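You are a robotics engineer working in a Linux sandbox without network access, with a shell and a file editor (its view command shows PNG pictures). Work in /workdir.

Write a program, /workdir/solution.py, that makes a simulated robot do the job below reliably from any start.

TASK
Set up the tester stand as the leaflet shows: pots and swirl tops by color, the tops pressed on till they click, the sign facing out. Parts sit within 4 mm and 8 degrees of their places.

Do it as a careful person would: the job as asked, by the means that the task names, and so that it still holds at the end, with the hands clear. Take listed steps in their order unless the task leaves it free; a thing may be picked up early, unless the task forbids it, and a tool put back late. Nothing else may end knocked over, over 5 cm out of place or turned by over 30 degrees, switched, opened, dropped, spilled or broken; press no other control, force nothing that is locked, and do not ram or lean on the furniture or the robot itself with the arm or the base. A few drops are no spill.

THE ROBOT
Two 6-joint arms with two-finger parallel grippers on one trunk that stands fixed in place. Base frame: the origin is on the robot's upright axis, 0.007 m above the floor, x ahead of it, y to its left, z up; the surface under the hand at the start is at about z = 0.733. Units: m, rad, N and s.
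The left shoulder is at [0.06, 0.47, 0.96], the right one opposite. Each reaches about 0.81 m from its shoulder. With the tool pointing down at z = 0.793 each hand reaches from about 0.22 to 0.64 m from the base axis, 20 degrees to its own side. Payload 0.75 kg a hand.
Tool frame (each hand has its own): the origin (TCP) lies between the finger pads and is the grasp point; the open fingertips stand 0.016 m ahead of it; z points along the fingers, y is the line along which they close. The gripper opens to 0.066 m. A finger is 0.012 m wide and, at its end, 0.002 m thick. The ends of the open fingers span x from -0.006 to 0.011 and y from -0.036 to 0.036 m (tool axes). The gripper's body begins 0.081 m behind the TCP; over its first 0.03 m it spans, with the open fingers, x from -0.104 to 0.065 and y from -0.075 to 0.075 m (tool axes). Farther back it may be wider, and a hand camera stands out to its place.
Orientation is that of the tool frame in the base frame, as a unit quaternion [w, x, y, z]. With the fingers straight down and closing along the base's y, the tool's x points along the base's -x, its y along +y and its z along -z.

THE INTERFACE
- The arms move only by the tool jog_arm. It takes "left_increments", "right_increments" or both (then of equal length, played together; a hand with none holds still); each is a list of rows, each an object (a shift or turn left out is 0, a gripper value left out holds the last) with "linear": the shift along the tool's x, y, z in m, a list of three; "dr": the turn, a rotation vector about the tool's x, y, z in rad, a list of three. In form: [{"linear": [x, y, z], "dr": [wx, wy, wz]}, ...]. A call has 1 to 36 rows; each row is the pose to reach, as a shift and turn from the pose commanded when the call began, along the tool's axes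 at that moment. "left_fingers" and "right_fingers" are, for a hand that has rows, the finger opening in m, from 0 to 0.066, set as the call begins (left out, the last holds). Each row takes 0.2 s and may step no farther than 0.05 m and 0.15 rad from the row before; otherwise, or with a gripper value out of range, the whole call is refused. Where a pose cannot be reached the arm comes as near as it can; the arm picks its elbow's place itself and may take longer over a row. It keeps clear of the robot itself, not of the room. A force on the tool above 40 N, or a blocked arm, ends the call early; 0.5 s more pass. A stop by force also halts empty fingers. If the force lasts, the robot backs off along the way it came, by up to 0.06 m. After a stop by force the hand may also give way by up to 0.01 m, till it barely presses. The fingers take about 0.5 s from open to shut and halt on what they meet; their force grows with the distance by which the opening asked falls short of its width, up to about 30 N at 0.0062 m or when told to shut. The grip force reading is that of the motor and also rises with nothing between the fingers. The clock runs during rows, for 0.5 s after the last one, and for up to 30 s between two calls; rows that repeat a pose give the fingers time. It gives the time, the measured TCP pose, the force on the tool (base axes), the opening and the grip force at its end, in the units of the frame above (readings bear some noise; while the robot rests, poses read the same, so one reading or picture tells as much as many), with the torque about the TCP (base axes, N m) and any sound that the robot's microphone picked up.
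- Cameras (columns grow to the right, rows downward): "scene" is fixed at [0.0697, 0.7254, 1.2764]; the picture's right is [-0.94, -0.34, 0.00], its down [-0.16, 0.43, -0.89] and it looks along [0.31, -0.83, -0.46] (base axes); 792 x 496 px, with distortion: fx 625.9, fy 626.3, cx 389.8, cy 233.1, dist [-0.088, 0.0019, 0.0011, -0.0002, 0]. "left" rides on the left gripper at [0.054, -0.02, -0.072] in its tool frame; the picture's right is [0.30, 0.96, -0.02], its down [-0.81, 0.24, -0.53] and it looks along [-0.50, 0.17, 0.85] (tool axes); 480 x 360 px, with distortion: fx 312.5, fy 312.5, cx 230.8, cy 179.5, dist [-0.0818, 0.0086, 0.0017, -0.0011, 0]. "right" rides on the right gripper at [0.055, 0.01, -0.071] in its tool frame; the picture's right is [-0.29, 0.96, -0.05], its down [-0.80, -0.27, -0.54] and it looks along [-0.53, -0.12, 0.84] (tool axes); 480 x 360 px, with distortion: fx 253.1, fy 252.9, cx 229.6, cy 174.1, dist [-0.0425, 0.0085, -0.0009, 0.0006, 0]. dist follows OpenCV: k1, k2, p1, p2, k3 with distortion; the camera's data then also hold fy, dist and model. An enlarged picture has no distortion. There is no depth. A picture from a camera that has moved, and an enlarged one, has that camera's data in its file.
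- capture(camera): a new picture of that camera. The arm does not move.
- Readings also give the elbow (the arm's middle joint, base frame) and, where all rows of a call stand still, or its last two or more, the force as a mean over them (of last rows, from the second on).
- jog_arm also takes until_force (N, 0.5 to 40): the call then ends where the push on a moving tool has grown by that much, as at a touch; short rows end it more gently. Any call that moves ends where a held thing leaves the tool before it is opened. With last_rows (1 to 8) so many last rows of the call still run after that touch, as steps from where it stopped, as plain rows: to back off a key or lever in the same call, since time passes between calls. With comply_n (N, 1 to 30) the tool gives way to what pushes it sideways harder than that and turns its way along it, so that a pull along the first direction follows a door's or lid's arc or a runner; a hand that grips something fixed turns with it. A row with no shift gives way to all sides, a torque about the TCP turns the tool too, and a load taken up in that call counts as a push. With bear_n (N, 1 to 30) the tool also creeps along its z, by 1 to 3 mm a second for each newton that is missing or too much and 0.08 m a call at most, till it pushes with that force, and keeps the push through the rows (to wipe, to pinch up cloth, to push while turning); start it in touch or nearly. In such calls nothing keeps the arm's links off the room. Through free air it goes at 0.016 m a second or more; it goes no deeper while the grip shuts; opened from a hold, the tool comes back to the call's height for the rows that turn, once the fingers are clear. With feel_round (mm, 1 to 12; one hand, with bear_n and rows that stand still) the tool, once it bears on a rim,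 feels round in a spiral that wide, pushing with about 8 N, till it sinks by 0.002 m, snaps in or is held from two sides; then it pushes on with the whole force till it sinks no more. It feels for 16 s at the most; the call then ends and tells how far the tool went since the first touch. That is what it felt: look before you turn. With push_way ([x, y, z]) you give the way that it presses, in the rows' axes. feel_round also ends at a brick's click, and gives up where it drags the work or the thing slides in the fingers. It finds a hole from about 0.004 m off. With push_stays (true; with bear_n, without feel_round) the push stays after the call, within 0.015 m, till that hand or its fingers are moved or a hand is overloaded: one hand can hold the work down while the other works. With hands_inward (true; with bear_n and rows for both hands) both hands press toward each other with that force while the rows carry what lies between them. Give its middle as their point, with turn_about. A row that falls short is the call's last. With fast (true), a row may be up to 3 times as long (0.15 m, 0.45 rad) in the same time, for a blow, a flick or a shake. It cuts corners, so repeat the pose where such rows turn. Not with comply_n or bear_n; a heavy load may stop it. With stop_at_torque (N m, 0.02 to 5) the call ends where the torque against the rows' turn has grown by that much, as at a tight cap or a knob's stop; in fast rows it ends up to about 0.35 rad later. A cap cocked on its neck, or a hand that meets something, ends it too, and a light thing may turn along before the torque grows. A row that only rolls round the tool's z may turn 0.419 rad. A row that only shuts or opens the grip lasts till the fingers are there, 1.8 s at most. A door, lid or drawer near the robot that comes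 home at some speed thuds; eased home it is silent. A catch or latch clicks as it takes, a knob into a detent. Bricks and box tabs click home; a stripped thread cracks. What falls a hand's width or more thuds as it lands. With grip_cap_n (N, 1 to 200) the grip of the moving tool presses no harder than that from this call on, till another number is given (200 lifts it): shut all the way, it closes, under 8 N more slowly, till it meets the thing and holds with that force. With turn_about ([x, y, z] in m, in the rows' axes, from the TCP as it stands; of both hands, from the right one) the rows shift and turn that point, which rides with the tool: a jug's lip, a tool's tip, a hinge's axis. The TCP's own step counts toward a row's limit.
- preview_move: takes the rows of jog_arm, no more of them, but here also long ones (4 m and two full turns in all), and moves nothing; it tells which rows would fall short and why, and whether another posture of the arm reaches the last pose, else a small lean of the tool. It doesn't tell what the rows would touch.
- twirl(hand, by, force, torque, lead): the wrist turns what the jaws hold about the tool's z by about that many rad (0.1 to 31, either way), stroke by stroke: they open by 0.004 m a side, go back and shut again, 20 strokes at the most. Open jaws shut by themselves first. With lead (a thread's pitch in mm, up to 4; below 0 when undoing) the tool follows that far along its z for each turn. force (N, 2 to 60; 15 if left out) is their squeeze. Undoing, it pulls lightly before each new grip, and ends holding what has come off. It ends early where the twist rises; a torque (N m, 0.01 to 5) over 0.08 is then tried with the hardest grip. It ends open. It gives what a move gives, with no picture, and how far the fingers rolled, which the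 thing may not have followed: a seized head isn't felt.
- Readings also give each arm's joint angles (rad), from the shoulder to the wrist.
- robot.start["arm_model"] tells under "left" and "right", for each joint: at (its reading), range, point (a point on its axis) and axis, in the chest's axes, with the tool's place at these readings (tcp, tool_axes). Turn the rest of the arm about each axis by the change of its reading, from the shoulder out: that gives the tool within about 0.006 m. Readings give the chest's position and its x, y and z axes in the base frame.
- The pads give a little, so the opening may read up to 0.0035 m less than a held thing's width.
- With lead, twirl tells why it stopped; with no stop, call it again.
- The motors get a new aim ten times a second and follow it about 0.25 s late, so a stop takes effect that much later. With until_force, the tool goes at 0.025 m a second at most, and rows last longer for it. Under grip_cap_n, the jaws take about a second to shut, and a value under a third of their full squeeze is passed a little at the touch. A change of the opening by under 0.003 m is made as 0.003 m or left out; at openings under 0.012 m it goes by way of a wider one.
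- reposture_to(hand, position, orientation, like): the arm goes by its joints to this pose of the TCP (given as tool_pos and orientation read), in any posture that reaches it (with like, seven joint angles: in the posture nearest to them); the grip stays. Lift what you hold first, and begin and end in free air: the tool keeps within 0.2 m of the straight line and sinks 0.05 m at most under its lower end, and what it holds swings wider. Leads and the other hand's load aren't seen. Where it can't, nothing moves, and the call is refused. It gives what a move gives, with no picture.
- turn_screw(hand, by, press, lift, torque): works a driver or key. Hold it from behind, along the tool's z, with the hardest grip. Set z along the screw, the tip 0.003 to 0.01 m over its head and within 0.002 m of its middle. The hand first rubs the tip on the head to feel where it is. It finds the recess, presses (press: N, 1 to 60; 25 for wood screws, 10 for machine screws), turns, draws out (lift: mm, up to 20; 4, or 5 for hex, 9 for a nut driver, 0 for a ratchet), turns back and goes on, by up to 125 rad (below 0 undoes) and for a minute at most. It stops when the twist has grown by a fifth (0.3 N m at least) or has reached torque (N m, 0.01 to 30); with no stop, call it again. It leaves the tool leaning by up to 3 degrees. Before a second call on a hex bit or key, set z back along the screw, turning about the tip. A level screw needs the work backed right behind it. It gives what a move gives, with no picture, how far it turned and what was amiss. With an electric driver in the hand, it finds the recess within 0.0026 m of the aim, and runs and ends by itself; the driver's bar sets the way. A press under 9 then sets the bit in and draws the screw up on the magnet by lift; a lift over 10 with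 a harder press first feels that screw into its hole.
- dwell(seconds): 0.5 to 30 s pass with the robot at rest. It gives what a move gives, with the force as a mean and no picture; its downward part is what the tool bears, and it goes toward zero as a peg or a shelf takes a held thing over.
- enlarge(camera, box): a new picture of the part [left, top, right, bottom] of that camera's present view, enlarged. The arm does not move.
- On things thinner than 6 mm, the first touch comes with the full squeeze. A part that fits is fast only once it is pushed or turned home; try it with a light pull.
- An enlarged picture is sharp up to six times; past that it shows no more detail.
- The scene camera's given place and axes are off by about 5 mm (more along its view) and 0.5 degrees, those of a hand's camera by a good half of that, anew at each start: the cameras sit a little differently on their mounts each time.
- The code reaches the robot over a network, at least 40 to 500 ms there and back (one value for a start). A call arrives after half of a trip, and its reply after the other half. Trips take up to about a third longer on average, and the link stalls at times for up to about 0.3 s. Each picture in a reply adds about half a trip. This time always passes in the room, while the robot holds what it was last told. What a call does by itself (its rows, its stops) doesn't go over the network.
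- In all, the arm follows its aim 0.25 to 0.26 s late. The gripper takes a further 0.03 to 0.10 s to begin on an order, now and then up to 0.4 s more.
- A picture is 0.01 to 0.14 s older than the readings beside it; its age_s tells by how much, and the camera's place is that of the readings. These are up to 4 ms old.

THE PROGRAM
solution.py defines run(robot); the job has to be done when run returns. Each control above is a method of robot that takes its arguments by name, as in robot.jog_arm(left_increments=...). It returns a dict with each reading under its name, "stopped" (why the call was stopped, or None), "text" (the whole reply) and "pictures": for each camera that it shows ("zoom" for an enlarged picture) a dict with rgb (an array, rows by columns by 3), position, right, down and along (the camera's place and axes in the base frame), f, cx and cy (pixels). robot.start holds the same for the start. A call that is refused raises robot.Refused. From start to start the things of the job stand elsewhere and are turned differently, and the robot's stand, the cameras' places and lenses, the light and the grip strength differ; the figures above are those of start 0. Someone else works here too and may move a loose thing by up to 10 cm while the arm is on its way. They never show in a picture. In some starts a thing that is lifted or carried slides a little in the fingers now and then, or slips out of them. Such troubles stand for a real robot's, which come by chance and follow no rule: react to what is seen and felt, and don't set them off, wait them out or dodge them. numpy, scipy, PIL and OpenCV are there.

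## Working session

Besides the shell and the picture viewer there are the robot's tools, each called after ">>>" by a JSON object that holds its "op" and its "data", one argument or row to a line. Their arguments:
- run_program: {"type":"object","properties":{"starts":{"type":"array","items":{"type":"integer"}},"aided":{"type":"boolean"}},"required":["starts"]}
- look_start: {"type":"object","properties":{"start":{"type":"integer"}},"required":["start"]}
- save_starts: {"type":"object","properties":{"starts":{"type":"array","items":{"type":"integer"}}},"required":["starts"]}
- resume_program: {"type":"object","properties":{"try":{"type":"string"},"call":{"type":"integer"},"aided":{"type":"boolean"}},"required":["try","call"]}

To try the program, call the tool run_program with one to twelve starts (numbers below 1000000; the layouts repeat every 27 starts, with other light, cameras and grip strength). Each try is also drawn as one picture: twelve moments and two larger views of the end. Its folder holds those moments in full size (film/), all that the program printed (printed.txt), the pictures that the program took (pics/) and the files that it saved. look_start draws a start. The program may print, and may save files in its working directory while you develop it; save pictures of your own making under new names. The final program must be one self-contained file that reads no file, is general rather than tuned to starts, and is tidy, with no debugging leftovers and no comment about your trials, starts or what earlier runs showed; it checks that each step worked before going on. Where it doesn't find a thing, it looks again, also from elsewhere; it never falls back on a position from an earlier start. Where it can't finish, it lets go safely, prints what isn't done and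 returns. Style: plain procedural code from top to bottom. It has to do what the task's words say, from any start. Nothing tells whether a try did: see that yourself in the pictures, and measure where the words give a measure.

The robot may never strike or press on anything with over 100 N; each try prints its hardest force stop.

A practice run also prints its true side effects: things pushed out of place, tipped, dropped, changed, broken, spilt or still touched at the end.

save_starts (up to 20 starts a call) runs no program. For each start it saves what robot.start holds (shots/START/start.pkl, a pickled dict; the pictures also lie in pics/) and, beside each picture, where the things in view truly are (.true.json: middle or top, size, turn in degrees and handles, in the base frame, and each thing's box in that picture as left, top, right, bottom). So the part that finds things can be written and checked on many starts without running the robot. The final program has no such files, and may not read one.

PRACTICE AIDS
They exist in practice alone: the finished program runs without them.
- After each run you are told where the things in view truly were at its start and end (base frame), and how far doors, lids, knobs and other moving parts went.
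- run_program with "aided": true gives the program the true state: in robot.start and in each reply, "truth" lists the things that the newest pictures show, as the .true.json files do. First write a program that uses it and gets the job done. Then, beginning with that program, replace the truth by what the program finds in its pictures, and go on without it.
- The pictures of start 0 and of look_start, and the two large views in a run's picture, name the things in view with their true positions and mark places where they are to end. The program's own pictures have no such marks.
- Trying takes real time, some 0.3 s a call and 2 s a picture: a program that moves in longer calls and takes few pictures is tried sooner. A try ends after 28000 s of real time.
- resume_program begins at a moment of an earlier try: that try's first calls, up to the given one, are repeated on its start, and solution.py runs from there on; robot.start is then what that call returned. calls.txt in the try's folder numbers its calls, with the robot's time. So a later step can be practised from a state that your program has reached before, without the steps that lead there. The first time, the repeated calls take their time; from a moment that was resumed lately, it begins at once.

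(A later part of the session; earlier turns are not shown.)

```bash
cd /workdir && wc -l src/*.py && cat runs/032_start63/out.txt | cut -c1-200 | head -80
```

```text
   74 src/a_head.py
   77 src/b_arm.py
  134 src/c_move.py
   84 src/d_filter.py
  274 src/e_see.py
  116 src/f_plan.py
  264 src/g_find.py
  277 src/h_parts.py
  232 src/i_sign.py
   56 src/j_stand.py
  102 src/k_run.py
   49 src/z_debug.py
 1739 total
[43 #28] guesses stand [(1.0, [0.46, 0.07], 1), (1.0, [0.46, 0.07], 1), (1.0, [0.46, 0.07], 1), (1.0, [0.46, 0.07], 1), (1.0, [0.46, 0.07], 1), (1.0, [0.46, 0.07], 1)]
[43 #28] guesses red pot [(0.91, [0.53, -0.28], 1), (0.9, [0.53, -0.29], 1), (0.9, [0.53, -0.28], 1), (0.9, [0.53, -0.29], 1), (0.9, [0.53, -0.29], 1), (0.9, [0.53, -0.29], 1)]
[43 #28] guesses orange pot [(0.92, [0.51, -0.21], 1), (0.92, [0.51, -0.21], 1), (0.92, [0.51, -0.21], 1), (0.92, [0.51, -0.22], 1), (0.92, [0.51, -0.21], 1), (0.92, [0.51, -0.21], 1)]
[43 #28] guesses yellow pot [(0.9, [0.35, -0.16], 1), (0.9, [0.34, -0.16], 1), (0.9, [0.35, -0.16], 1), (0.9, [0.35, -0.16], 1), (0.9, [0.34, -0.16], 1), (0.64, [0.41, -0.46], 1)]
[43 #28] guesses green pot [(0.85, [0.34, 0.3], 1), (0.85, [0.34, 0.3], 1), (0.85, [0.34, 0.3], 1), (0.8, [0.34, 0.31], 1), (0.34, [0.89, 0.22], 1)]
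[43 #28] guesses blue pot [(0.88, [0.58, 0.29], 1), (0.88, [0.58, 0.29], 1), (0.88, [0.58, 0.29], 1), (0.88, [0.58, 0.29], 1), (0.88, [0.58, 0.29], 1), (0.85, [0.58, 0.3], 1)]
[43 #28] guesses red top [(0.86, [0.58, 0.44], 1), (0.86, [0.58, 0.43], 1), (0.84, [0.58, 0.45], 1)]
[43 #28] guesses orange top [(0.86, [0.41, 0.37], 1), (0.86, [0.41, 0.37], 1), (0.86, [0.41, 0.37], 1), (0.73, [0.41, 0.39], 1), (0.53, [0.55, 0.65], 1), (0.42, [0.8, 0.09], 1)]
[43 #28] guesses yellow top [(0.88, [0.41, 0.26], 1), (0.88, [0.41, 0.26], 1), (0.88, [0.41, 0.26], 1), (0.87, [0.41, 0.26], 1), (0.87, [0.41, 0.27], 1)]
[43 #28] guesses green top [(0.89, [0.7, -0.11], 1), (0.88, [0.7, -0.11], 1), (0.88, [0.7, -0.11], 1), (0.88, [0.7, -0.11], 1), (0.88, [0.7, -0.11], 1), (0.88, [0.7, -0.11], 1)]
[43 #28] guesses blue top [(0.88, [0.41, -0.2], 1), (0.88, [0.41, -0.2], 1), (0.88, [0.41, -0.2], 1), (0.88, [0.42, -0.2], 1), (0.88, [0.41, -0.2], 1), (0.88, [0.41, -0.2], 1)]
[43 #28] guesses sign [(0.86, [0.65, -0.27], 1), (0.86, [0.64, -0.26], 1), (0.85, [0.64, -0.27], 1), (0.82, [0.65, -0.27], 1)]
[43 #28] stock [0.748] [1.033] stand err[1.9, -0.2, -0.5] tilt 0.0/0 yaw0.1 sign err[2.9, 0.0, -2.2] tilt 0.3/0 yaw0.8 []
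[43 #28] plan blue pot ('left', np.float64(0.3490658503988659)) 1 [0.568 0.129 0.775] [0.121 0.148] 4.268570937466308
[75 #31] look blue pot err[2.7, 0.8, -0.3] tilt 0.0/0 True 0.93 chi0; []
[78 #33] servo ok 2 [0.1 0.2 0.2] turn [-0.3 -0.2  0.2] F [-0.9  0.1  0.7]
[78 #34] look blue pot err[2.8, 0.8, -0.4] tilt 0.0/0 True 0.93 chi1; []
[80 #36] servo ok 2 [ 0.7 -0.3  1.2] turn [-0.3 -0.5 -0.1] F [ 0.5 -0.9  0.3]
[83 #39] look blue pot err[3.0, 0.5, -1.3] tilt 0.8/1 True 0.95 chi0; []
[86 #41] look stand err[1.9, -0.1, -0.6] tilt 0.0/0 yaw0.1 True 0.94 chi4; blue pot err[2.9, 0.5, -0.9] tilt 0.7/0 True 0.94 chi1; []
[88 #43] servo ok 2 [-0.6 -0.3  0.6] turn [-0.2 -0.3 -0.1] F [0.3 0.2 1.8]
[90 #45] servo ok 2 [-0.3 -0.2 -0.7] turn [-0.1 -0.2 -0.1] F [1.2 0.5 0.9]
[94 #49] check True blue pot err[1.8, 0.9, -0.5] tilt 0.1/0 True 0.95 off[0.2 0.4 0. ];
[94 #49] plan green pot ('left', np.float64(0.17453292519943295)) 1 [0.518 0.097 0.775] [0.273 0.148] 4.420481485203147
[98 #51] look green pot err[1.5, 0.9, -0.3] tilt 0.0/0 True 0.91 chi2; []
[100 #53] servo ok 2 [-0.4  0.2 -0.4] turn [-0.1 -0.7  0.1] F [ 1.2 -0.2  2.1]
[100 #54] look green pot err[1.6, 1.0, -0.2] tilt 0.0/0 True 0.92 chi5; []
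[102 #56] servo ok 2 [ 0.7  0.2 -0.1] turn [ 0.1 -0.7  0.3] F [-0.2 -1.3  1.8]
[105 #59] look green pot err[1.7, 0.7, -0.7] tilt 0.5/1 True 0.94 chi0; []
[110 #61] look stand err[1.7, 0.2, -0.2] tilt 0.0/0 yaw0.1 True 0.95 chi2; green pot err[1.9, 0.8, -0.5] tilt 0.7/1 True 0.94 chi1; []
[113 #64] servo ok 3 [0.5 0.2 0.8] turn [-0.2 -0.3  0. ] F [ 4.9 -3.3 -2.3]
[115 #66] servo ok 2 [0.2 0.1 0.2] turn [-0.2 -0.2  0. ] F [-0.4  0.1  0.7]
[119 #70] check True green pot err[1.5, 1.1, -0.1] tilt 0.2/0 True 0.95 off[ 0.2 -0.1  0.1];
[119 #70] plan yellow pot ('right', np.float64(-0.6108652381980153)) 1 [0.467 0.064 0.775] [0.391 1.2  ] 5.591641138432029
[127 #73] look yellow pot err[1.4, 0.6, -0.0] tilt 0.0/0 True 0.95 chi4; []
[130 #76] servo ok 3 [0.  0.7 1.2] turn [ 0.   0.  -0.2] F [-0.4 -1.4  1.8]
[130 #77] look yellow pot err[1.5, 0.8, 0.1] tilt 0.0/0 True 0.93 chi2; []
[132 #79] servo ok 2 [0.1 0.1 0.3] turn [0.  0.2 0.1] F [-3.8 -3.6  1.3]
[135 #82] look yellow pot err[1.8, 0.0, 0.0] tilt 0.4/0 True 0.92 chi1; []
[143 #84] look stand err[1.7, 0.2, -0.2] tilt 0.0/0 yaw0.2 True 0.95 chi2; yellow pot err[2.5, -0.1, 0.3] tilt 0.4/1 True 0.93 chi0; []
[149 #91] servo ok 7 [ 0.1 -0.  -0.9] turn [ 0.1 -0.3  0. ] F [-1.6 -0.6 -1.1]
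[151 #93] servo ok 2 [0.2 1.1 1. ] turn [ 0.1 -0.   0.3] F [-2.4 -1.9  1.5]
[156 #97] check True yellow pot err[1.8, 0.3, -0.0] tilt 0.1/0 True 0.95 off[-0.2  0.1  0.1];
[156 #97] plan orange pot ('right', np.float64(0.3490658503988659)) 1 [0.417 0.031 0.775] [0.137 0.121] 4.2584149868271055
[162 #99] look orange pot err[2.1, 0.8, -0.4] tilt 0.0/0 True 0.94 chi2; ['sign']
[165 #101] servo ok 2 [-0.1  0.2  0.9] turn [ 0.1 -0.4 -0. ] F [ 0.  -0.3  0.9]
[165 #102] look orange pot err[2.3, 0.8, -0.7] tilt 0.0/0 True 0.94 chi2; ['sign']
[167 #104] servo ok 2 [-0.7 -0.1 -0.8] turn [ 0.2 -0.2 -0.2] F [-2.1 -0.5  1.4]
[170 #107] look orange pot err[3.5, 0.4, -2.3] tilt 1.3/1 True 0.95 chi2; ['sign']
[175 #109] look stand err[1.4, -0.1, -1.0] tilt 0.0/0 yaw0.3 True 0.95 chi3; orange pot err[2.2, 1.4, -1.0] tilt 0.2/0 True 0.95 chi1; []
[177 #111] servo ok 2 [-0.   0.3  1. ] turn [0.1 0.1 0.1] F [-2.6 -4.7  0.2]
[178 #113] servo ok 2 [-0.5 -0.4 -0.9] turn [-0.2  0.1 -0.1] F [0.6 1.  1.4]
[183 #117] check True orange pot err[2.1, 0.2, -0.9] tilt 0.1/0 True 0.96 off[-0.1 -0.   0. ];
[183 #117] plan red pot ('right', np.float64(0.17453292519943295)) 1 [ 0.367 -0.002  0.774] [0.03 0.03] 4.060768987951167
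[187 #119] look red pot err[2.3, 0.5, -0.9] tilt 0.0/0 True 0.95 chi1; []
[189 #121] servo ok 2 [-0.3  0.9 -0.3] turn [ 0.1 -0.3  0. ] F [ 0.5 -0.5  1.2]
[189 #122] look red pot err[2.4, 0.5, -0.9] tilt 0.0/0 True 0.96 chi0; []
[193 #126] servo ok 4 [-0.7  0.3  0.4] turn [ 0.  -0.   0.1] F [ 4.6  1.  -2.4]
[196 #129] look red pot err[2.5, -0.4, -2.0] tilt 0.5/1 True 0.97 chi0; []
[201 #131] look stand err[1.7, -0.1, -1.2] tilt 0.0/0 yaw0.1 True 0.93 chi1; red pot err[2.1, 0.5, -0.6] tilt 0.4/1 True 0.93 chi0; []
[204 #134] servo ok 3 [-0.6  0.  -0.2] turn [-0.  -0.1  0.2] F [ 1.1  2.5 -1.2]
[206 #136] servo ok 2 [0.1 0.3 0.6] turn [ 0.1  0.1 -0.1] F [-1.6 -3.6  0.4]
[210 #140] check True red pot err[2.1, 0.5, -1.0] tilt 0.0/0 True 0.92 off[ 0.1 -0.1  0.1];
[210 #140] plan blue top ('right', np.float64(0.0)) 25 [ 0.32  -0.09   0.747] [0. 0.] 8.781937176598554
[216 #142] look blue top err[2.7, 0.2, -1.4] tilt 0.0/0 True 0.91 chi1; []
[218 #144] servo ok 2 [-0.8 -1.4  0.1] turn [ 0.1 -0.1 -0.2] F [-0.4  0.8  2.3]
[218 #145] look blue top err[2.6, 0.2, -1.4] tilt 0.0/0 True 0.92 chi1; []
[220 #147] servo ok 2 [ 1.   0.2 -0.3] turn [ 0.1 -0.1 -0.2] F [0.7 0.3 0.5]
[223 #150] look blue top err[2.1, 0.4, -1.7] tilt 0.7/0 True 0.93 chi2; []
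[226 #152] look blue top err[1.5, -0.4, -2.2] tilt 0.7/1 True 0.92 chi2; ['stand']
[228 #154] servo ok 2 [-1.4 -0.  -0.7] turn [-0.4  0.1  0.1] F [-1.1 -1.1  1.1]
[232 #158] look blue top err[1.8, -0.2, -1.4] tilt 0.0/0 True 0.90 chi0; ['stand']
[232 #158] plan blue top ('left', np.float64(0.3490658503988659)) 1 [0.568 0.129 0.795] [0.686 0.121] 4.806171998948352
[241 #161] look blue top err[2.3, 1.9, -1.4] tilt 0.0/0 True 0.92 chi20; []
[244 #163] servo ok 2 [ 0.6 -1.3  2.8] turn [-0.9 -0.2 -0.1] F [-2.4  2.5  0.9]
[244 #164] look blue top err[2.3, 2.0, -1.4] tilt 0.0/0 True 0.92 chi0; []
[248 #169] servo ok 5 [-0.6 -0.3  0.6] turn [-0.3 -0.1 -0. ] F [ 1.8 -4.3 -2.4]
[252 #172] look blue top err[1.5, 1.0, -2.1] tilt 0.7/0 True 0.92 chi3; []
[257 #174] look stand err[1.8, 0.1, -1.2] tilt 0.0/0 yaw0.1 True 0.95 chi0; blue pot err[1.7, 1.0, -1.1] tilt 0.2/0 True 0.95 chi0; blue top err[1.2, 0.9, -1.0] tilt 0.3/1 True 0.90 chi1; []
[261 #178] servo ok 4 [ 0.7 -0.2  1.3] turn [-0.  -0.3  0.1] F [ 3.8 -2.5 -2. ]
```

View /workdir/runs/032_start63/film.png

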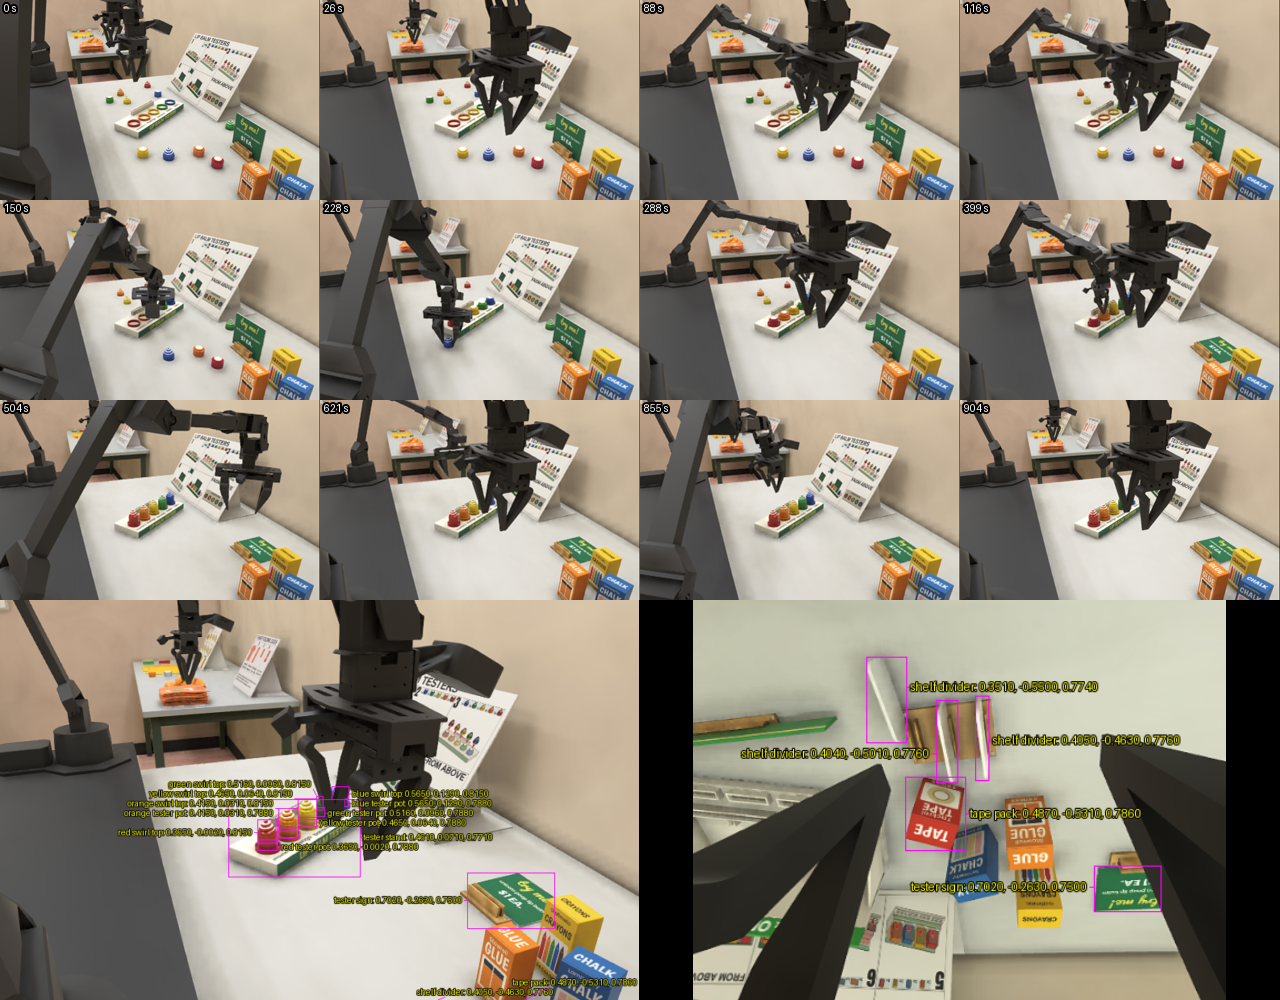

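```bash
cd /workdir && awk -F'[[ ]' '$2>=262 && $2<=400' runs/032_start63/out.txt | cut -c1-190 | head -60; head -3 runs/032_start63/moves.txt | cut -c1-250
```

```text
[262 #179] servo ok 1 [-0.1 -0.8 -0.2] turn [-0.3 -0.1 -0.2] F [-3.6  2.   2.6]
[264 #180] press 9 [-1.2  0.7  0.8] [ 1.7 -1.4  9.9] 0.0338 19
[265 #181] press 12 [-1.2  0.5  0.6] [ 0.1 -0.3 15.3] 0.0338 19
[270 #185] check True blue top err[2.0, 0.5, -2.5] tilt 0.1/0 True 0.92 off[ 0.6  0.6 -0. ];
[272 #187] look stand err[1.9, 0.1, -1.2] tilt 0.0/0 yaw0.1 True 0.93 chi1; blue top err[1.8, 0.7, -2.4] tilt 0.1/0 True 0.92 chi2; []
[274 #189] servo ok 1 [-0.9  0.7 -0.7] turn [-0.1  0.1 -0.1] F [-4.7  2.3  0. ]
[275 #190] servo ok 1 [-0.1 -0.4 -0.1] turn [-0.3 -0.1 -0. ] F [ 0.8 -0.5  1.6]
[276 #191] servo FAILED 1 [ 0.6  0.6 -2.6] turn [-0.1 -0.3 -0.1] F [-0.9 -0.6  3.1]
[278 #192] press 9 [-4.6 -0.2 -0.2] [-1.2  0.6 10.6] 0.0182 20
[279 #193] press 12 [-4.4 -0.1 -0.6] [ 0.4 -0.3 16.6] 0.0182 20
[280 #194] press 15 [-4.6 -0.2 -1.3] [-0.2  0.2 18.7] 0.0186 20
[282 #195] EVENT left {'heard': 'snap'}
[282 #195] press 18 [-6.  -0.1 -3.4] [-0.9  0.3 19.4] 0.0194 20
[288 #199] check True blue top err[2.5, 1.4, -1.4] tilt 0.1/0 True 0.91 off[0.2 1.  0. ];
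[288 #199] plan green top ('right', np.float64(0.9599310885968813)) 1 [0.518 0.097 0.795] [28.292  6.403] 38.69444661007971
[298 #202] look green top err[2.2, 0.2, -1.2] tilt 0.0/0 True 0.90 chi1; []
[301 #204] servo ok 2 [ 0.6 -0.1  0.3] turn [-0.2 -0.7 -0.3] F [-5.  -3.3  1.8]
[301 #205] look green top err[2.1, 0.3, -1.0] tilt 0.0/0 True 0.91 chi5; []
[307 #211] servo ok 6 [0.2 0.8 1.2] turn [ 0.1 -0.8  0.2] F [ 2.7  2.  -1.9]
[310 #214] look green top err[2.7, 0.8, -1.5] tilt 1.4/0 True 0.93 chi2; []
[314 #216] look stand err[2.2, 0.2, -0.9] tilt 0.0/0 yaw0.1 True 0.91 chi2; green pot err[2.2, 1.1, -0.5] tilt 0.3/0 True 0.94 chi3; green top err[2.5, 0.3, -1.2] tilt 0.4/1 True 0.94 chi1; 
[317 #219] servo ok 3 [0.3 0.1 1.1] turn [ 1.2 -0.2 -0. ] F [-1.3  0.1 -1.1]
[318 #220] servo ok 1 [-0.4  0.2  0.1] turn [ 1.2 -0.3  0.3] F [-3.9 -2.9  3.2]
[320 #221] EVENT right {'heard': 'snap'}
[320 #221] press 9 [-0.9  0.7 -0.4] [ 0.4  1.4 13.5] 0.0338 55
[326 #225] check True green top err[2.3, 0.8, -1.5] tilt 0.2/0 True 0.90 off[ 0.  -0.3 -0.1];
[326 #225] plan yellow top ('left', np.float64(0.17453292519943295)) 1 [0.468 0.064 0.795] [0.03  0.082] 4.112015343064709
[335 #228] look yellow top err[1.7, 1.2, -1.1] tilt 0.0/0 True 0.93 chi4; ['stand']
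[337 #230] servo ok 2 [-0.7  0.7 -0.5] turn [-0.3 -0.2  0. ] F [0.4 0.4 1.5]
[337 #231] look yellow top err[1.6, 1.2, -1.1] tilt 0.0/0 True 0.93 chi0; ['stand']
[339 #233] servo ok 2 [ 0.1  0.2 -0.8] turn [-0.3 -0.2  0. ] F [0.6 0.3 1. ]
[342 #236] look yellow top err[1.3, 1.1, -1.8] tilt 0.4/0 True 0.93 chi0; ['stand']
[347 #238] look stand err[2.1, 0.5, -0.9] tilt 0.0/0 yaw0.0 True 0.96 chi1; yellow pot err[2.2, 0.6, -1.0] tilt 0.4/0 True 0.96 chi2; yellow top err[2.0, 0.9, -1.5] tilt 0.2/1 True 0.91 chi0
[355 #246] servo ok 8 [ 0.4 -0.5  0.2] turn [-0.2 -0.2  0. ] F [ 3.4 -3.9 -1.8]
[356 #247] servo ok 1 [ 1.1 -0.5 -0.4] turn [-0.3 -0.4 -0.3] F [-1.   1.4  0.7]
[357 #248] press 9 [-1.   0.4 -0.6] [0.2 0.8 9.7] 0.0338 9
[358 #249] press 12 [-0.9  0.6 -0.8] [ 1.1 -0.4 15.6] 0.0338 9
[363 #253] check True yellow top err[2.7, 0.7, -2.3] tilt 0.1/0 True 0.89 off[ 0.2  0.2 -0. ];
[365 #255] look stand err[2.1, 0.5, -0.9] tilt 0.0/0 yaw0.2 True 0.94 chi2; yellow top err[2.6, 1.0, -2.3] tilt 0.1/0 True 0.90 chi1; []
[368 #258] servo ok 2 [ 0.9 -0.2  2.4] turn [-0.6 -0.5  0.1] F [-1.7  1.7  0.5]
[369 #259] servo ok 1 [0.6 0.8 0.4] turn [-0.5 -0.6  0.2] F [-0.3  0.5  0.5]
[370 #260] servo FAILED 1 [-0.9  1.5 -2.4] turn [-0.2 -0.4  0.2] F [0.3 0.7 3.2]
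[372 #261] press 9 [-1.4 -0.1  1. ] [ 0.2 -0.3 10.9] 0.0179 10
[373 #262] EVENT left {'heard': 'snap'}
[373 #262] press 12 [-0.9  0.1 -0.2] [ 0.7  0.5 14.4] 0.0182 10
[378 #266] check True yellow top err[2.0, 0.8, -1.4] tilt 0.1/0 True 0.88 off[-0.1  0.5 -0.2];
[378 #266] plan orange top ('left', np.float64(0.17453292519943295)) 1 [0.417 0.032 0.795] [0.214 0.078] 4.2925643980824475
[382 #268] look orange top err[1.3, 0.9, -1.0] tilt 0.0/0 True 0.94 chi2; ['stand']
[384 #270] servo ok 2 [ 0.2  0.3 -0.5] turn [-0.5 -0.3  0.1] F [-2.1  0.5  1.3]
[384 #271] look orange top err[1.3, 0.8, -1.0] tilt 0.0/0 True 0.93 chi1; []
[386 #273] servo ok 2 [-0.1  0.3 -0.2] turn [-0.6 -0.4 -0.3] F [0.3 0.1 1.5]
[389 #276] look orange top err[1.6, 1.2, -1.1] tilt 0.8/0 True 0.94 chi4; ['stand']
[395 #278] look stand err[1.7, 0.6, -0.8] tilt 0.0/0 yaw0.1 True 0.96 chi2; orange pot err[1.9, 0.8, -0.8] tilt 0.2/0 True 0.95 chi2; orange top err[1.6, 1.4, -2.6] tilt 0.1/1 True 0.90 chi1
[397 #280] servo ok 2 [ 0.  -0.2  1.1] turn [-0.3 -0.3 -0.1] F [-1.7  0.8  0.7]
[398 #281] servo ok 1 [-0.5  0.4 -0.4] turn [-0.2 -0.2 -0.1] F [0.7 0.1 0.9]
[399 #282] press 9 [-1.1  0.4 -0.6] [ 1.1 -1.   8.5] 0.0338 10
[400 #283] EVENT left {'heard': 'snap'}
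[400 #283] press 12 [-0.2  0.3 -1.7] [ 1.5 -1.4 16.2] 0.0338 10
1 0.9 left [ 325.6  128.7 1033.5] [ 0. -7. -2.  0. -1.  0.] [-0.1 -0.3  1.7] 0.0661 0.1 [-0.9   0.48  1.03  0.    1.66 -0.9 ]
2 1.6 right [ 324.1 -131.6  986.1] [ 0. -3. -6.  0.  6.  0.] [0.5 0.7 0.9] 0.0661 0.0 [ 0.9   0.47  1.21 -0.    1.49  0.9 ]
3 4.8 right [ 310.8 -439.2 1000. ] [ -5. -17.  -1.  -5.  -2.  -3.] [1.9 0.4 0.4] 0.0661 0.1 [ 0.12 -0.13  1.87  0.    1.4   0.12]
```

```bash
cd /workdir && cat src/a_head.py src/b_arm.py src/c_move.py src/f_plan.py
```

```text
"""Sets up the lip balm tester stand: pots into their rings, tops pressed on, sign into its slot.

The hand cameras find the parts by fitting their outlines. One Kalman filter holds the poses of all
parts together with the table's height, the kit's size and the errors of the arms and cameras.
"""
import itertools

import cv2
import numpy as np
from scipy.spatial import KDTree
from scipy.spatial.transform import Rotation

HANDS = ("left", "right")
OTHER = {"left": "right", "right": "left"}
SIDE = {"left": 1, "right": -1}
UP = np.array([0.0, 0.0, 1.0])
EYE = np.eye(3)
MM = 0.001
NEVER = 1000.0  # the cost of what cannot be done

PINCH = np.array([3.5, 0, 14]) * MM  # where the fingertips hold a part, in the tool frame
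STIFFNESS = np.array([43, 265, 227, 10.4, 37, 10.4])  # N m / rad, shoulder to wrist
WIDE = 66 * MM
FAR = 0.725  # from a shoulder, over the table: up to here a hand works with ease
LEDGE = np.array([0.21, 0.87])  # x and z within which the arms refuse to go, for the robot's own body is there

COLOURS = ("red", "orange", "yellow", "green", "blue")  # the rings, from the left as seen from the front
HUES = np.radians([1, 25, 48, 125, -134])
HUE_WIDTHS = np.radians([14, 13, 15, 36, 40])
GREEN, DARK = 3, 5
POTS = [colour + " pot" for colour in COLOURS]
TOPS = [colour + " top" for colour in COLOURS]
PARTS = POTS + TOPS + ["sign"]

# The kit in mm at its nominal size. Each thing's origin is the middle of its foot; the stand's front is -y.
PITCH, RING_Y, DECK, SHOULDER = 58, -8, 26, 20.3
SLOT_Y, SLOT_TOP = 43, 44
SIGN_WIDTH, SIGN_HEIGHT = 120, 105
RADIUS = 16.8
TOPPLED = {"pot": np.radians(90), "top": np.radians(123)}  # the tilt of one that lies on its side

arms = {}
things = {}
world = {}


class Setback(Exception):
    """A step did not work out and may be tried again."""


def rot(vector):
    return Rotation.from_rotvec(vector).as_matrix()


def rotvec(matrix):
    return Rotation.from_matrix(matrix).as_rotvec()


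def about(axis, angle):
    return rot(np.multiply.outer(angle, EYE[axis]))


def norm(vector):
    return np.linalg.norm(vector, axis=-1)


def heading(vector):
    return np.arctan2(vector[1], vector[0])


def kind(name):
    return name.split()[-1]


# ---------------------------------------------------------------- arm model

def forward(hand, q):
    """Pinch point, tool axes, joint points and joint axes at the joint angles q."""
    upper, fore, tool = arms[hand]["lengths"]
    point, R, points, axes = arms[hand]["shoulder"], EYE, [], []
    turns = rot(q[:, None] * EYE[[2, 1, 1, 2, 1, 2]])
    for axis, turn, length in zip((2, 1, 1, 2, 1, 2), turns, (0, upper, fore, 0, tool, 0)):
        points.append(point)
        axes.append(R[:, axis])
        R = R @ turn
        point = point + length * R[:, 2]
    return point + R @ PINCH, R, np.array(points), np.array(axes)


def jacobian(hand, q, offset=(0, 0, 0)):
    p, R, points, axes = forward(hand, q)
    return np.vstack([np.cross(axes, p + R @ offset - points).T, axes.T])


def inverse(hand, p, R):
    """Joint angles for one pose or many; beyond reach the elbow comes out nearly straight."""
    upper, fore, tool = arms[hand]["lengths"]
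    wrist = p - R @ (PINCH + tool * UP) - arms[hand]["shoulder"]
    waist = np.arctan2(wrist[..., 1], wrist[..., 0])
    elbow = np.arccos(np.clip((norm(wrist) ** 2 - upper ** 2 - fore ** 2) / (2 * upper * fore), -1, 0.99))
    shoulder = (np.arctan2(norm(wrist[..., :2]), wrist[..., 2])
                - np.arctan2(fore * np.sin(elbow), upper + fore * np.cos(elbow)))
    W = np.swapaxes(about(2, waist) @ about(1, shoulder + elbow), -1, -2) @ R
    roll = (np.arctan2(W[..., 1, 2], W[..., 0, 2]) + np.pi / 2) % np.pi - np.pi / 2
    W = about(2, -roll) @ W
    pitch = np.arctan2(W[..., 0, 2], W[..., 2, 2])
    spin = np.arctan2(W[..., 1, 0], W[..., 1, 1])
    return np.stack([waist, shoulder, elbow, roll, pitch, spin], -1)


def joint_step(hand, q, shift, turn, damping=0.03, offset=(0, 0, 0)):
    """The joint change that makes the shift, and as much of the turn as comes cheaply."""
    weights = np.array([1, 1, 1, 0.04, 0.04, 0.04])
    J = jacobian(hand, q, offset) * weights[:, None]
    return np.linalg.solve(J.T @ J + damping ** 2 * np.eye(6), J.T @ (np.r_[shift, turn] * weights))


def set_up_arm(start, hand):
    model = {key: np.array(value) for key, value in start["arm_model"][hand].items()}
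    real = norm(model["axis"]) > 0.5
    points, tcp = model["point"][real] + start["chest position"], model["tcp"] + start["chest position"]
    w, x, y, z = start[hand + "_orientation"]
    read = Rotation.from_quat([x, y, z, w]).as_matrix()
    R = rot(rotvec(min(model["tool_axes"], model["tool_axes"].T, key=lambda axes: np.abs(axes - read).sum())))
    arm = arms[hand] = {"shoulder": points[1], "lengths": norm(np.diff([*points[[1, 2, 4]], tcp], axis=0))}
    q = inverse(hand, tcp + R @ PINCH, R)
    arm["signs"] = np.sign(np.sum(forward(hand, q)[3] * model["axis"][real], axis=1))
    arm["zero"] = q - arm["signs"] * model["at"][real]
    arm["limits"] = np.sort(arm["zero"] + arm["signs"] * model["range"][real].T, axis=0)
    arm.update(command=q, in_step=False, holds=None)
    read_arm(start, hand)


def read_arm(reply, hand):
    arm = arms[hand]
    q = arm["zero"] + arm["signs"] * np.delete(reply[hand + "_joint angles"], 2)
    p, R, _, _ = forward(hand, q)
    arm["reading"] = q + joint_step(hand, q, reply[hand + "_tool_pos"] + R @ PINCH - p, np.zeros(3), 0.1)
    arm["opening"] = reply[hand + "_opening"]
    arm["force"] = np.array(reply[hand + "_wrist_force"])


def joints(hand):
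    """The true joint angles: the readings with their estimated offsets."""
    return arms[hand]["reading"] + value(hand + " joints")


def tool(hand):
    return forward(hand, joints(hand))[:2]


# ---------------------------------------------------------------- motion

def play(hand, path, fingers=None):
    """Commands a list of true joint angles, one a row."""
    arm = arms[hand]
    low, high = arm["limits"] + [[0.002, 0.002, 0.25, 0.002, 0.002, 0.002], [-0.002] * 6]
    for first in range(0, len(path), 36):
        rows = np.clip(path[first:first + 36] - value(hand + " joints"), low, high)
        p0, R0, _, _ = forward(hand, arm["command"])
        order = {hand + "_increments": [
            {"linear": (R0.T @ (p - R @ PINCH - p0) + PINCH).tolist(), "dr": rotvec(R0.T @ R).tolist()}
            for p, R, _, _ in (forward(hand, q) for q in rows)]}
        if fingers is not None:
            order[hand + "_fingers"] = float(fingers)
        reply = world["robot"].jog_arm(**order)
        for each in HANDS:
            read_arm(reply, each)
        arm["command"] = rows[-1]
        if any(sound in str(reply.get("heard")) for sound in ("snap", "click")) and "stand" in things:
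            world["clicked"].update(name for name in TOPS if norm(seat(name)[0] - tool(hand)[0]) < 0.04)
        log_play(hand, reply)  # DEBUG
        if reply["stopped"] or "out of reach" in reply["text"]:
            arm.update(command=arm["reading"], in_step=False)
            raise Setback(f"the {hand} arm was stopped: {reply['stopped'] or 'out of reach'}")


def fall_in_step(hand):
    """Rows count from the last command, which a stop shifts; this sets it anew. The hand must be in free air."""
    arm = arms[hand]
    q = np.clip(arm["reading"], *(arm["limits"] + [[0.02], [-0.02]]))
    p, R, _, _ = forward(hand, q)
    reply = world["robot"].reposture_to(
        hand=hand, position=(p - R @ PINCH).tolist(), orientation=np.roll(Rotation.from_matrix(R).as_quat(), 1).tolist(),
        like=np.insert((q - arm["zero"]) * arm["signs"], 2, 0).tolist())
    read_arm(reply, hand)
    arm.update(command=q, in_step=True)
    log_play(hand, reply)  # DEBUG


def commanded(hand):
    return arms[hand]["command"] + value(hand + " joints")


def usual_lag(hand, q):
    """How far the command must lead each joint against friction, as its angle falls (row 0) and grows (row 1)."""
    reach = norm((forward(hand, q)[2][4] - arms[hand]["shoulder"])[:2])
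    return np.array([[-4, -70 * reach, -14, -3, -7, -5], [4, -15 * reach, -1, 3, 2, 5]]) / 1000


def lead(lag, way):
    return lag.mean(axis=0) + np.clip(way, -1, 1) * (lag[1] - lag[0]) / 2


def line(hand, q0, q1, step):
    """Joint angles from q0 to q1 with the pinch point on a straight line."""
    p0, p1 = forward(hand, q0)[0], forward(hand, q1)[0]
    fine = []
    for share in np.linspace(0, 1, 3 + int(np.abs(q1 - q0).max() / 0.08)):
        q = q0 + share * (q1 - q0)
        R = forward(hand, q)[1]
        for _ in range(2):
            p, now, _, _ = forward(hand, q)
            q = q + joint_step(hand, q, p0 + share * (p1 - p0) - p, rotvec(R @ now.T))
        fine.append(q)
    places, axes = zip(*(forward(hand, q)[:2] for q in fine))
    turns = [norm(rotvec(a.T @ b)) for a, b in zip(axes, axes[1:])]
    rows = np.r_[0, np.cumsum(np.max([norm(np.diff(places, axis=0)) / step, np.array(turns) / 0.1,
                                      np.abs(np.diff(fine, axis=0)).max(axis=1) / 0.16], axis=0))]
    marks = np.linspace(0, rows[-1], int(rows[-1] + 1.99))[1:]
    return list(np.array([np.interp(marks, rows, column) for column in np.array(fine).T]).T)


def route(hand, poses, step):
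    path = [joints(hand)]
    for p, R in poses:
        path += line(hand, path[-1], inverse(hand, p, R), step)
    return path


def steps(hand, path, size):
    """The path from the last command on, with rows put in so that none turns the tool or a joint too far."""
    rows = [commanded(hand)]
    for q in path:
        (p0, R0, _, _), (p1, R1, _, _) = forward(hand, rows[-1]), forward(hand, q)
        length = max(norm(rotvec(R0.T @ R1)), np.abs(q - rows[-1]).max() * 0.7, norm(p1 - p0) * 3)
        rows += list(np.linspace(rows[-1], q, int(length / size) + 2)[1:])
    return rows[1:]


def follow(hand, path, fingers=None):
    path = [q + lead(usual_lag(hand, q), (q - last) / 0.003) for last, q in zip(path, path[1:] or path)]
    play(hand, steps(hand, path + path[-1:] * 2, 0.135), fingers)
    arms[hand]["lag"] = usual_lag(hand, joints(hand))


def move(hand, p, R, step=0.012):
    follow(hand, route(hand, [(p, R)], step))


def rise(hand, height):
    p, R = tool(hand)
    move(hand, p + height * UP, R)


def servo(hand, p, R, across=MM, height=1.5 * MM, tries=12, sink=12 * MM, marks=np.zeros((1, 3))):
    """Steps toward the pose till the marks, which ride on the tool, are in place, and sinks only while they are
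    roughly in line. What a step falls short by is learnt for the next."""
    lag = arms[hand]["lag"]
    for count in range(tries + 1):
        q, (here, axes) = joints(hand), tool(hand)
        errors = p - here + marks @ (R - axes).T
        error, aside = errors.mean(axis=0), norm(errors[:, :2]).max()
        there = aside < across and abs(error[2]) < height
        if there or count == tries or norm(arms[hand]["force"]) > 22:
            log(f"servo {'ok' if there else 'FAILED'} {count} {np.round(error * 1000, 1)} turn {np.round(np.degrees(rotvec(R @ axes.T)), 1)} F {arms[hand]['force']}")  # DEBUG
            return there
        error[2] = max(error[2], -sink, min(0, error[2] + 2 * (aside - across - MM)))
        step = joint_step(hand, q, error, rotvec(R @ axes.T), 0.02, marks.mean(axis=0))
        way = np.clip(step / 0.002, -1, 1)
        play(hand, steps(hand, [q + step + lead(lag, way)], 0.025))
        lag += np.clip(step - (joints(hand) - q), -0.012, 0.012) * (0.35 + 0.2 * np.array([-way, way]))


def bear(hand, q, force):
    """Leans on what the hand touches at the joint angles q with this force, through the joints' springs."""
    torque = jacobian(hand, q)[:3].T @ force
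    play(hand, steps(hand, [q + torque / STIFFNESS + lead(usual_lag(hand, q), torque)], 0.02))


def grip(hand, opening):
    q = joints(hand)
    play(hand, steps(hand, [q + lead(usual_lag(hand, q), 0)] * 4, 0.05), opening)


# ---------------------------------------------------------------- room for the hand

def make_solids():
    rings = [lathe([(22, DECK + 7)], PITCH * index, RING_Y)[::4] for index in range(-2, 3)]
    return {"pot": lathe([(17, 0), (17, 10), (17, 20), (10, 25)])[::3],
            "top": lathe([(17, 0), (17, 10), (15, 18), (11, 27), (3, 36)])[::3],
            "sign": grid(np.linspace(-0.5, 0.5, 11) * SIGN_WIDTH, [0], np.linspace(0, SIGN_HEIGHT, 10)),
            "stand": np.vstack([grid(np.linspace(-150, 150, 26), np.linspace(-55, 55, 8), [DECK]), *rings,
                                grid(np.linspace(-65, 65, 12), [SLOT_Y - 6, SLOT_Y + 6], [SLOT_TOP])])}


SOLIDS = make_solids()
# The gripper as boxes in the tool frame, in mm: ranges of x, |y| and z. A finger's y counts from its pad.
FINGER_BOXES = np.array([[[-4, 11], [0, 5], [8, 16]], [[-8, 13], [0, 11], [-4, 8]], [[-13, 16], [0, 16], [-16, -4]],
                         [[-24, 26], [0, 20], [-45, -16]], [[-32, 32], [0, 24], [-70, -45]]])
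BODY_BOXES = np.array([[[-38, 35], [-80, 80], [-115, -66]], [[30, 70], [-40, 40], [-115, -70]],
                       [[-115, -30], [-30, 30], [-160, -88]], [[-45, 45], [-45, 45], [-230, -110]]])
GRIPPER = np.vstack([grid(*np.linspace(*box.T, 3).T) for box in (*FINGER_BOXES, *FINGER_BOXES * [[1], [-1], [1]], *BODY_BOXES)])


def solid(name):
    p, R = pose(name)
    return p + scaled(SOLIDS[kind(name)]) @ R.T


def obstacles(*but):
    """Points on everything that stands on the table."""
    return np.vstack([world["clutter"]] + [solid(name) for name in things if name in SHAPES
                                           and name not in but and things[name]["on"] not in HANDS])


def gripper(p, R):
    """Points on a gripper at this pose."""
    return p + (GRIPPER * MM - PINCH) @ R.T


def in_the_way(hand):
    """The obstacles, the other hand and what that holds."""
    held = arms[OTHER[hand]]["holds"]
    return np.vstack([obstacles(), gripper(*tool(OTHER[hand]))] + ([solid(held)] if held else []))


def clearance(p, R, opening, points):
    """For each of the poses, the gap between the gripper and the points, the table or the robot's body."""
    boxes = np.vstack([FINGER_BOXES * MM + [[0], [opening / 2], [0]], BODY_BOXES * MM])
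    middles, halves = boxes.mean(axis=2) - PINCH, np.diff(boxes)[..., 0] / 2
    gaps = []
    for place, axes in zip(np.broadcast_to(p, (len(R), 3)), R):
        near = (points[norm(points - place) < 0.2] - place) @ axes
        near[:, 1] = np.abs(near[:, 1])
        beyond = np.abs(near[:, None] - middles) - halves
        lowest = place[2] + middles @ [axes[2, 0], -abs(axes[2, 1]), axes[2, 2]] - halves @ np.abs(axes[2])
        fixed = min(lowest.min() - value("table")[0] + 0.01, (gripper(place, axes)[:, ::2] - LEDGE).max(axis=1).min())
        gaps.append(np.min(norm(np.maximum(beyond, 0)) + np.minimum(beyond.max(axis=2), 0), initial=fixed))
    return np.array(gaps)


def strain(hand, p, R):
    """How awkward the poses are: a stretched arm, a straight wrist, a joint near its stop."""
    q, (low, high) = inverse(hand, p, R), arms[hand]["limits"] + value(hand + " joints")
    margin = np.minimum(q - low, high - q).min(axis=-1)
    terms = [(0.9 - q[..., 2]) / 0.4, (0.5 - np.abs(q[..., 4])) / 0.15, (0.1 - margin) / 0.05, np.abs(q[..., 3]) / 1.2,
             np.abs(q[..., 5]) / 3]
    return np.where((q[..., 2] < 0.34) | (margin < 0.02), NEVER, np.sum(np.maximum(terms, 0) ** 2, axis=0))


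def trouble(hand, p, R, opening, points, room=0.012):
    """Strain and want of room for each of the poses."""
    p = np.broadcast_to(p, (len(R), 3))
    cost = strain(hand, p, R)
    able = cost < 12
    gaps = clearance(p[able], R[able], opening, points)
    cost[able] += 6 * np.maximum(1 - gaps / room, 0) ** 2 + 10 * (gaps < 0)
    return np.where(able, cost, NEVER)


def leaning(azimuth, lean):
    """Tool axes that point down, and by the lean toward the azimuth."""
    return about(2, azimuth) @ about(1, np.pi - lean)


def travel(hand, p, R, fingers=None):
    """Goes to the pose, over whatever is in the way."""
    arm, points, (here, axes), ways = arms[hand], in_the_way(hand), tool(hand), []
    for level in min(here[2], p[2]) + np.array([0, 0.03, 0.06, 0.1, 0.15, 0.2]):
        corners = [(np.maximum(here, [-9, -9, level]), axes), (np.maximum(p, [-9, -9, level]), R), (p, R)]
        path = route(hand, corners, 0.02 if arm["holds"] else 0.03)
        places, turns = map(np.array, zip(*(forward(hand, q)[:2] for q in path)))
        gaps = clearance(places, turns, max(fingers or 0, arm["opening"]), points)
        if arm["holds"]:
            load = places[:, None] + (solid(arm["holds"]) - here) @ axes @ turns.swapaxes(1, 2)
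            gaps = np.minimum(gaps, np.minimum(KDTree(points).query(load)[0], load[..., 2] - value("table")).min(axis=1))
        ways.append((gaps.min(), path))
        if gaps.min() > min(0.025, gaps[0] - MM, gaps[-1] - MM):
            break
    follow(hand, max(ways, key=lambda way: way[0])[1], fingers)


def park(hand):
    p = np.array([0.31, 0.44 * SIDE[hand], value("table")[0] + 0.26])
    if norm(tool(hand)[0] - p) > 0.04:
        travel(hand, p, leaning(0, 0))


def aim(hand, target, distance, turn=0, lean=0):
    """Takes a picture of the target, with the hand turned and leaning about as wished (degrees)."""
    offset, mount = arms[hand]["mount"]
    turns, leans, distances = grid(turn + np.arange(-40, 41, 20), np.arange(-30, 51, 10), distance * np.array([1, 1.2, 1.5])).T
    R = leaning(heading(target - arms[hand]["shoulder"]) + np.radians(turns), np.radians(leans))
    p = target - R @ offset - distances[:, None] * (R @ mount @ [0, -0.15, 1])
    cost = trouble(hand, p, R, WIDE, in_the_way(hand), 0.06) + 100 * (p[:, 2] < value("table") + 0.1)
    best = np.argmin(cost + ((turns - turn) / 20) ** 2 + ((leans - lean) / 15) ** 2 + 10 * distances / distance)
    travel(hand, p[best], R[best], None if arms[hand]["holds"] else WIDE)
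    return snap(hand)
```

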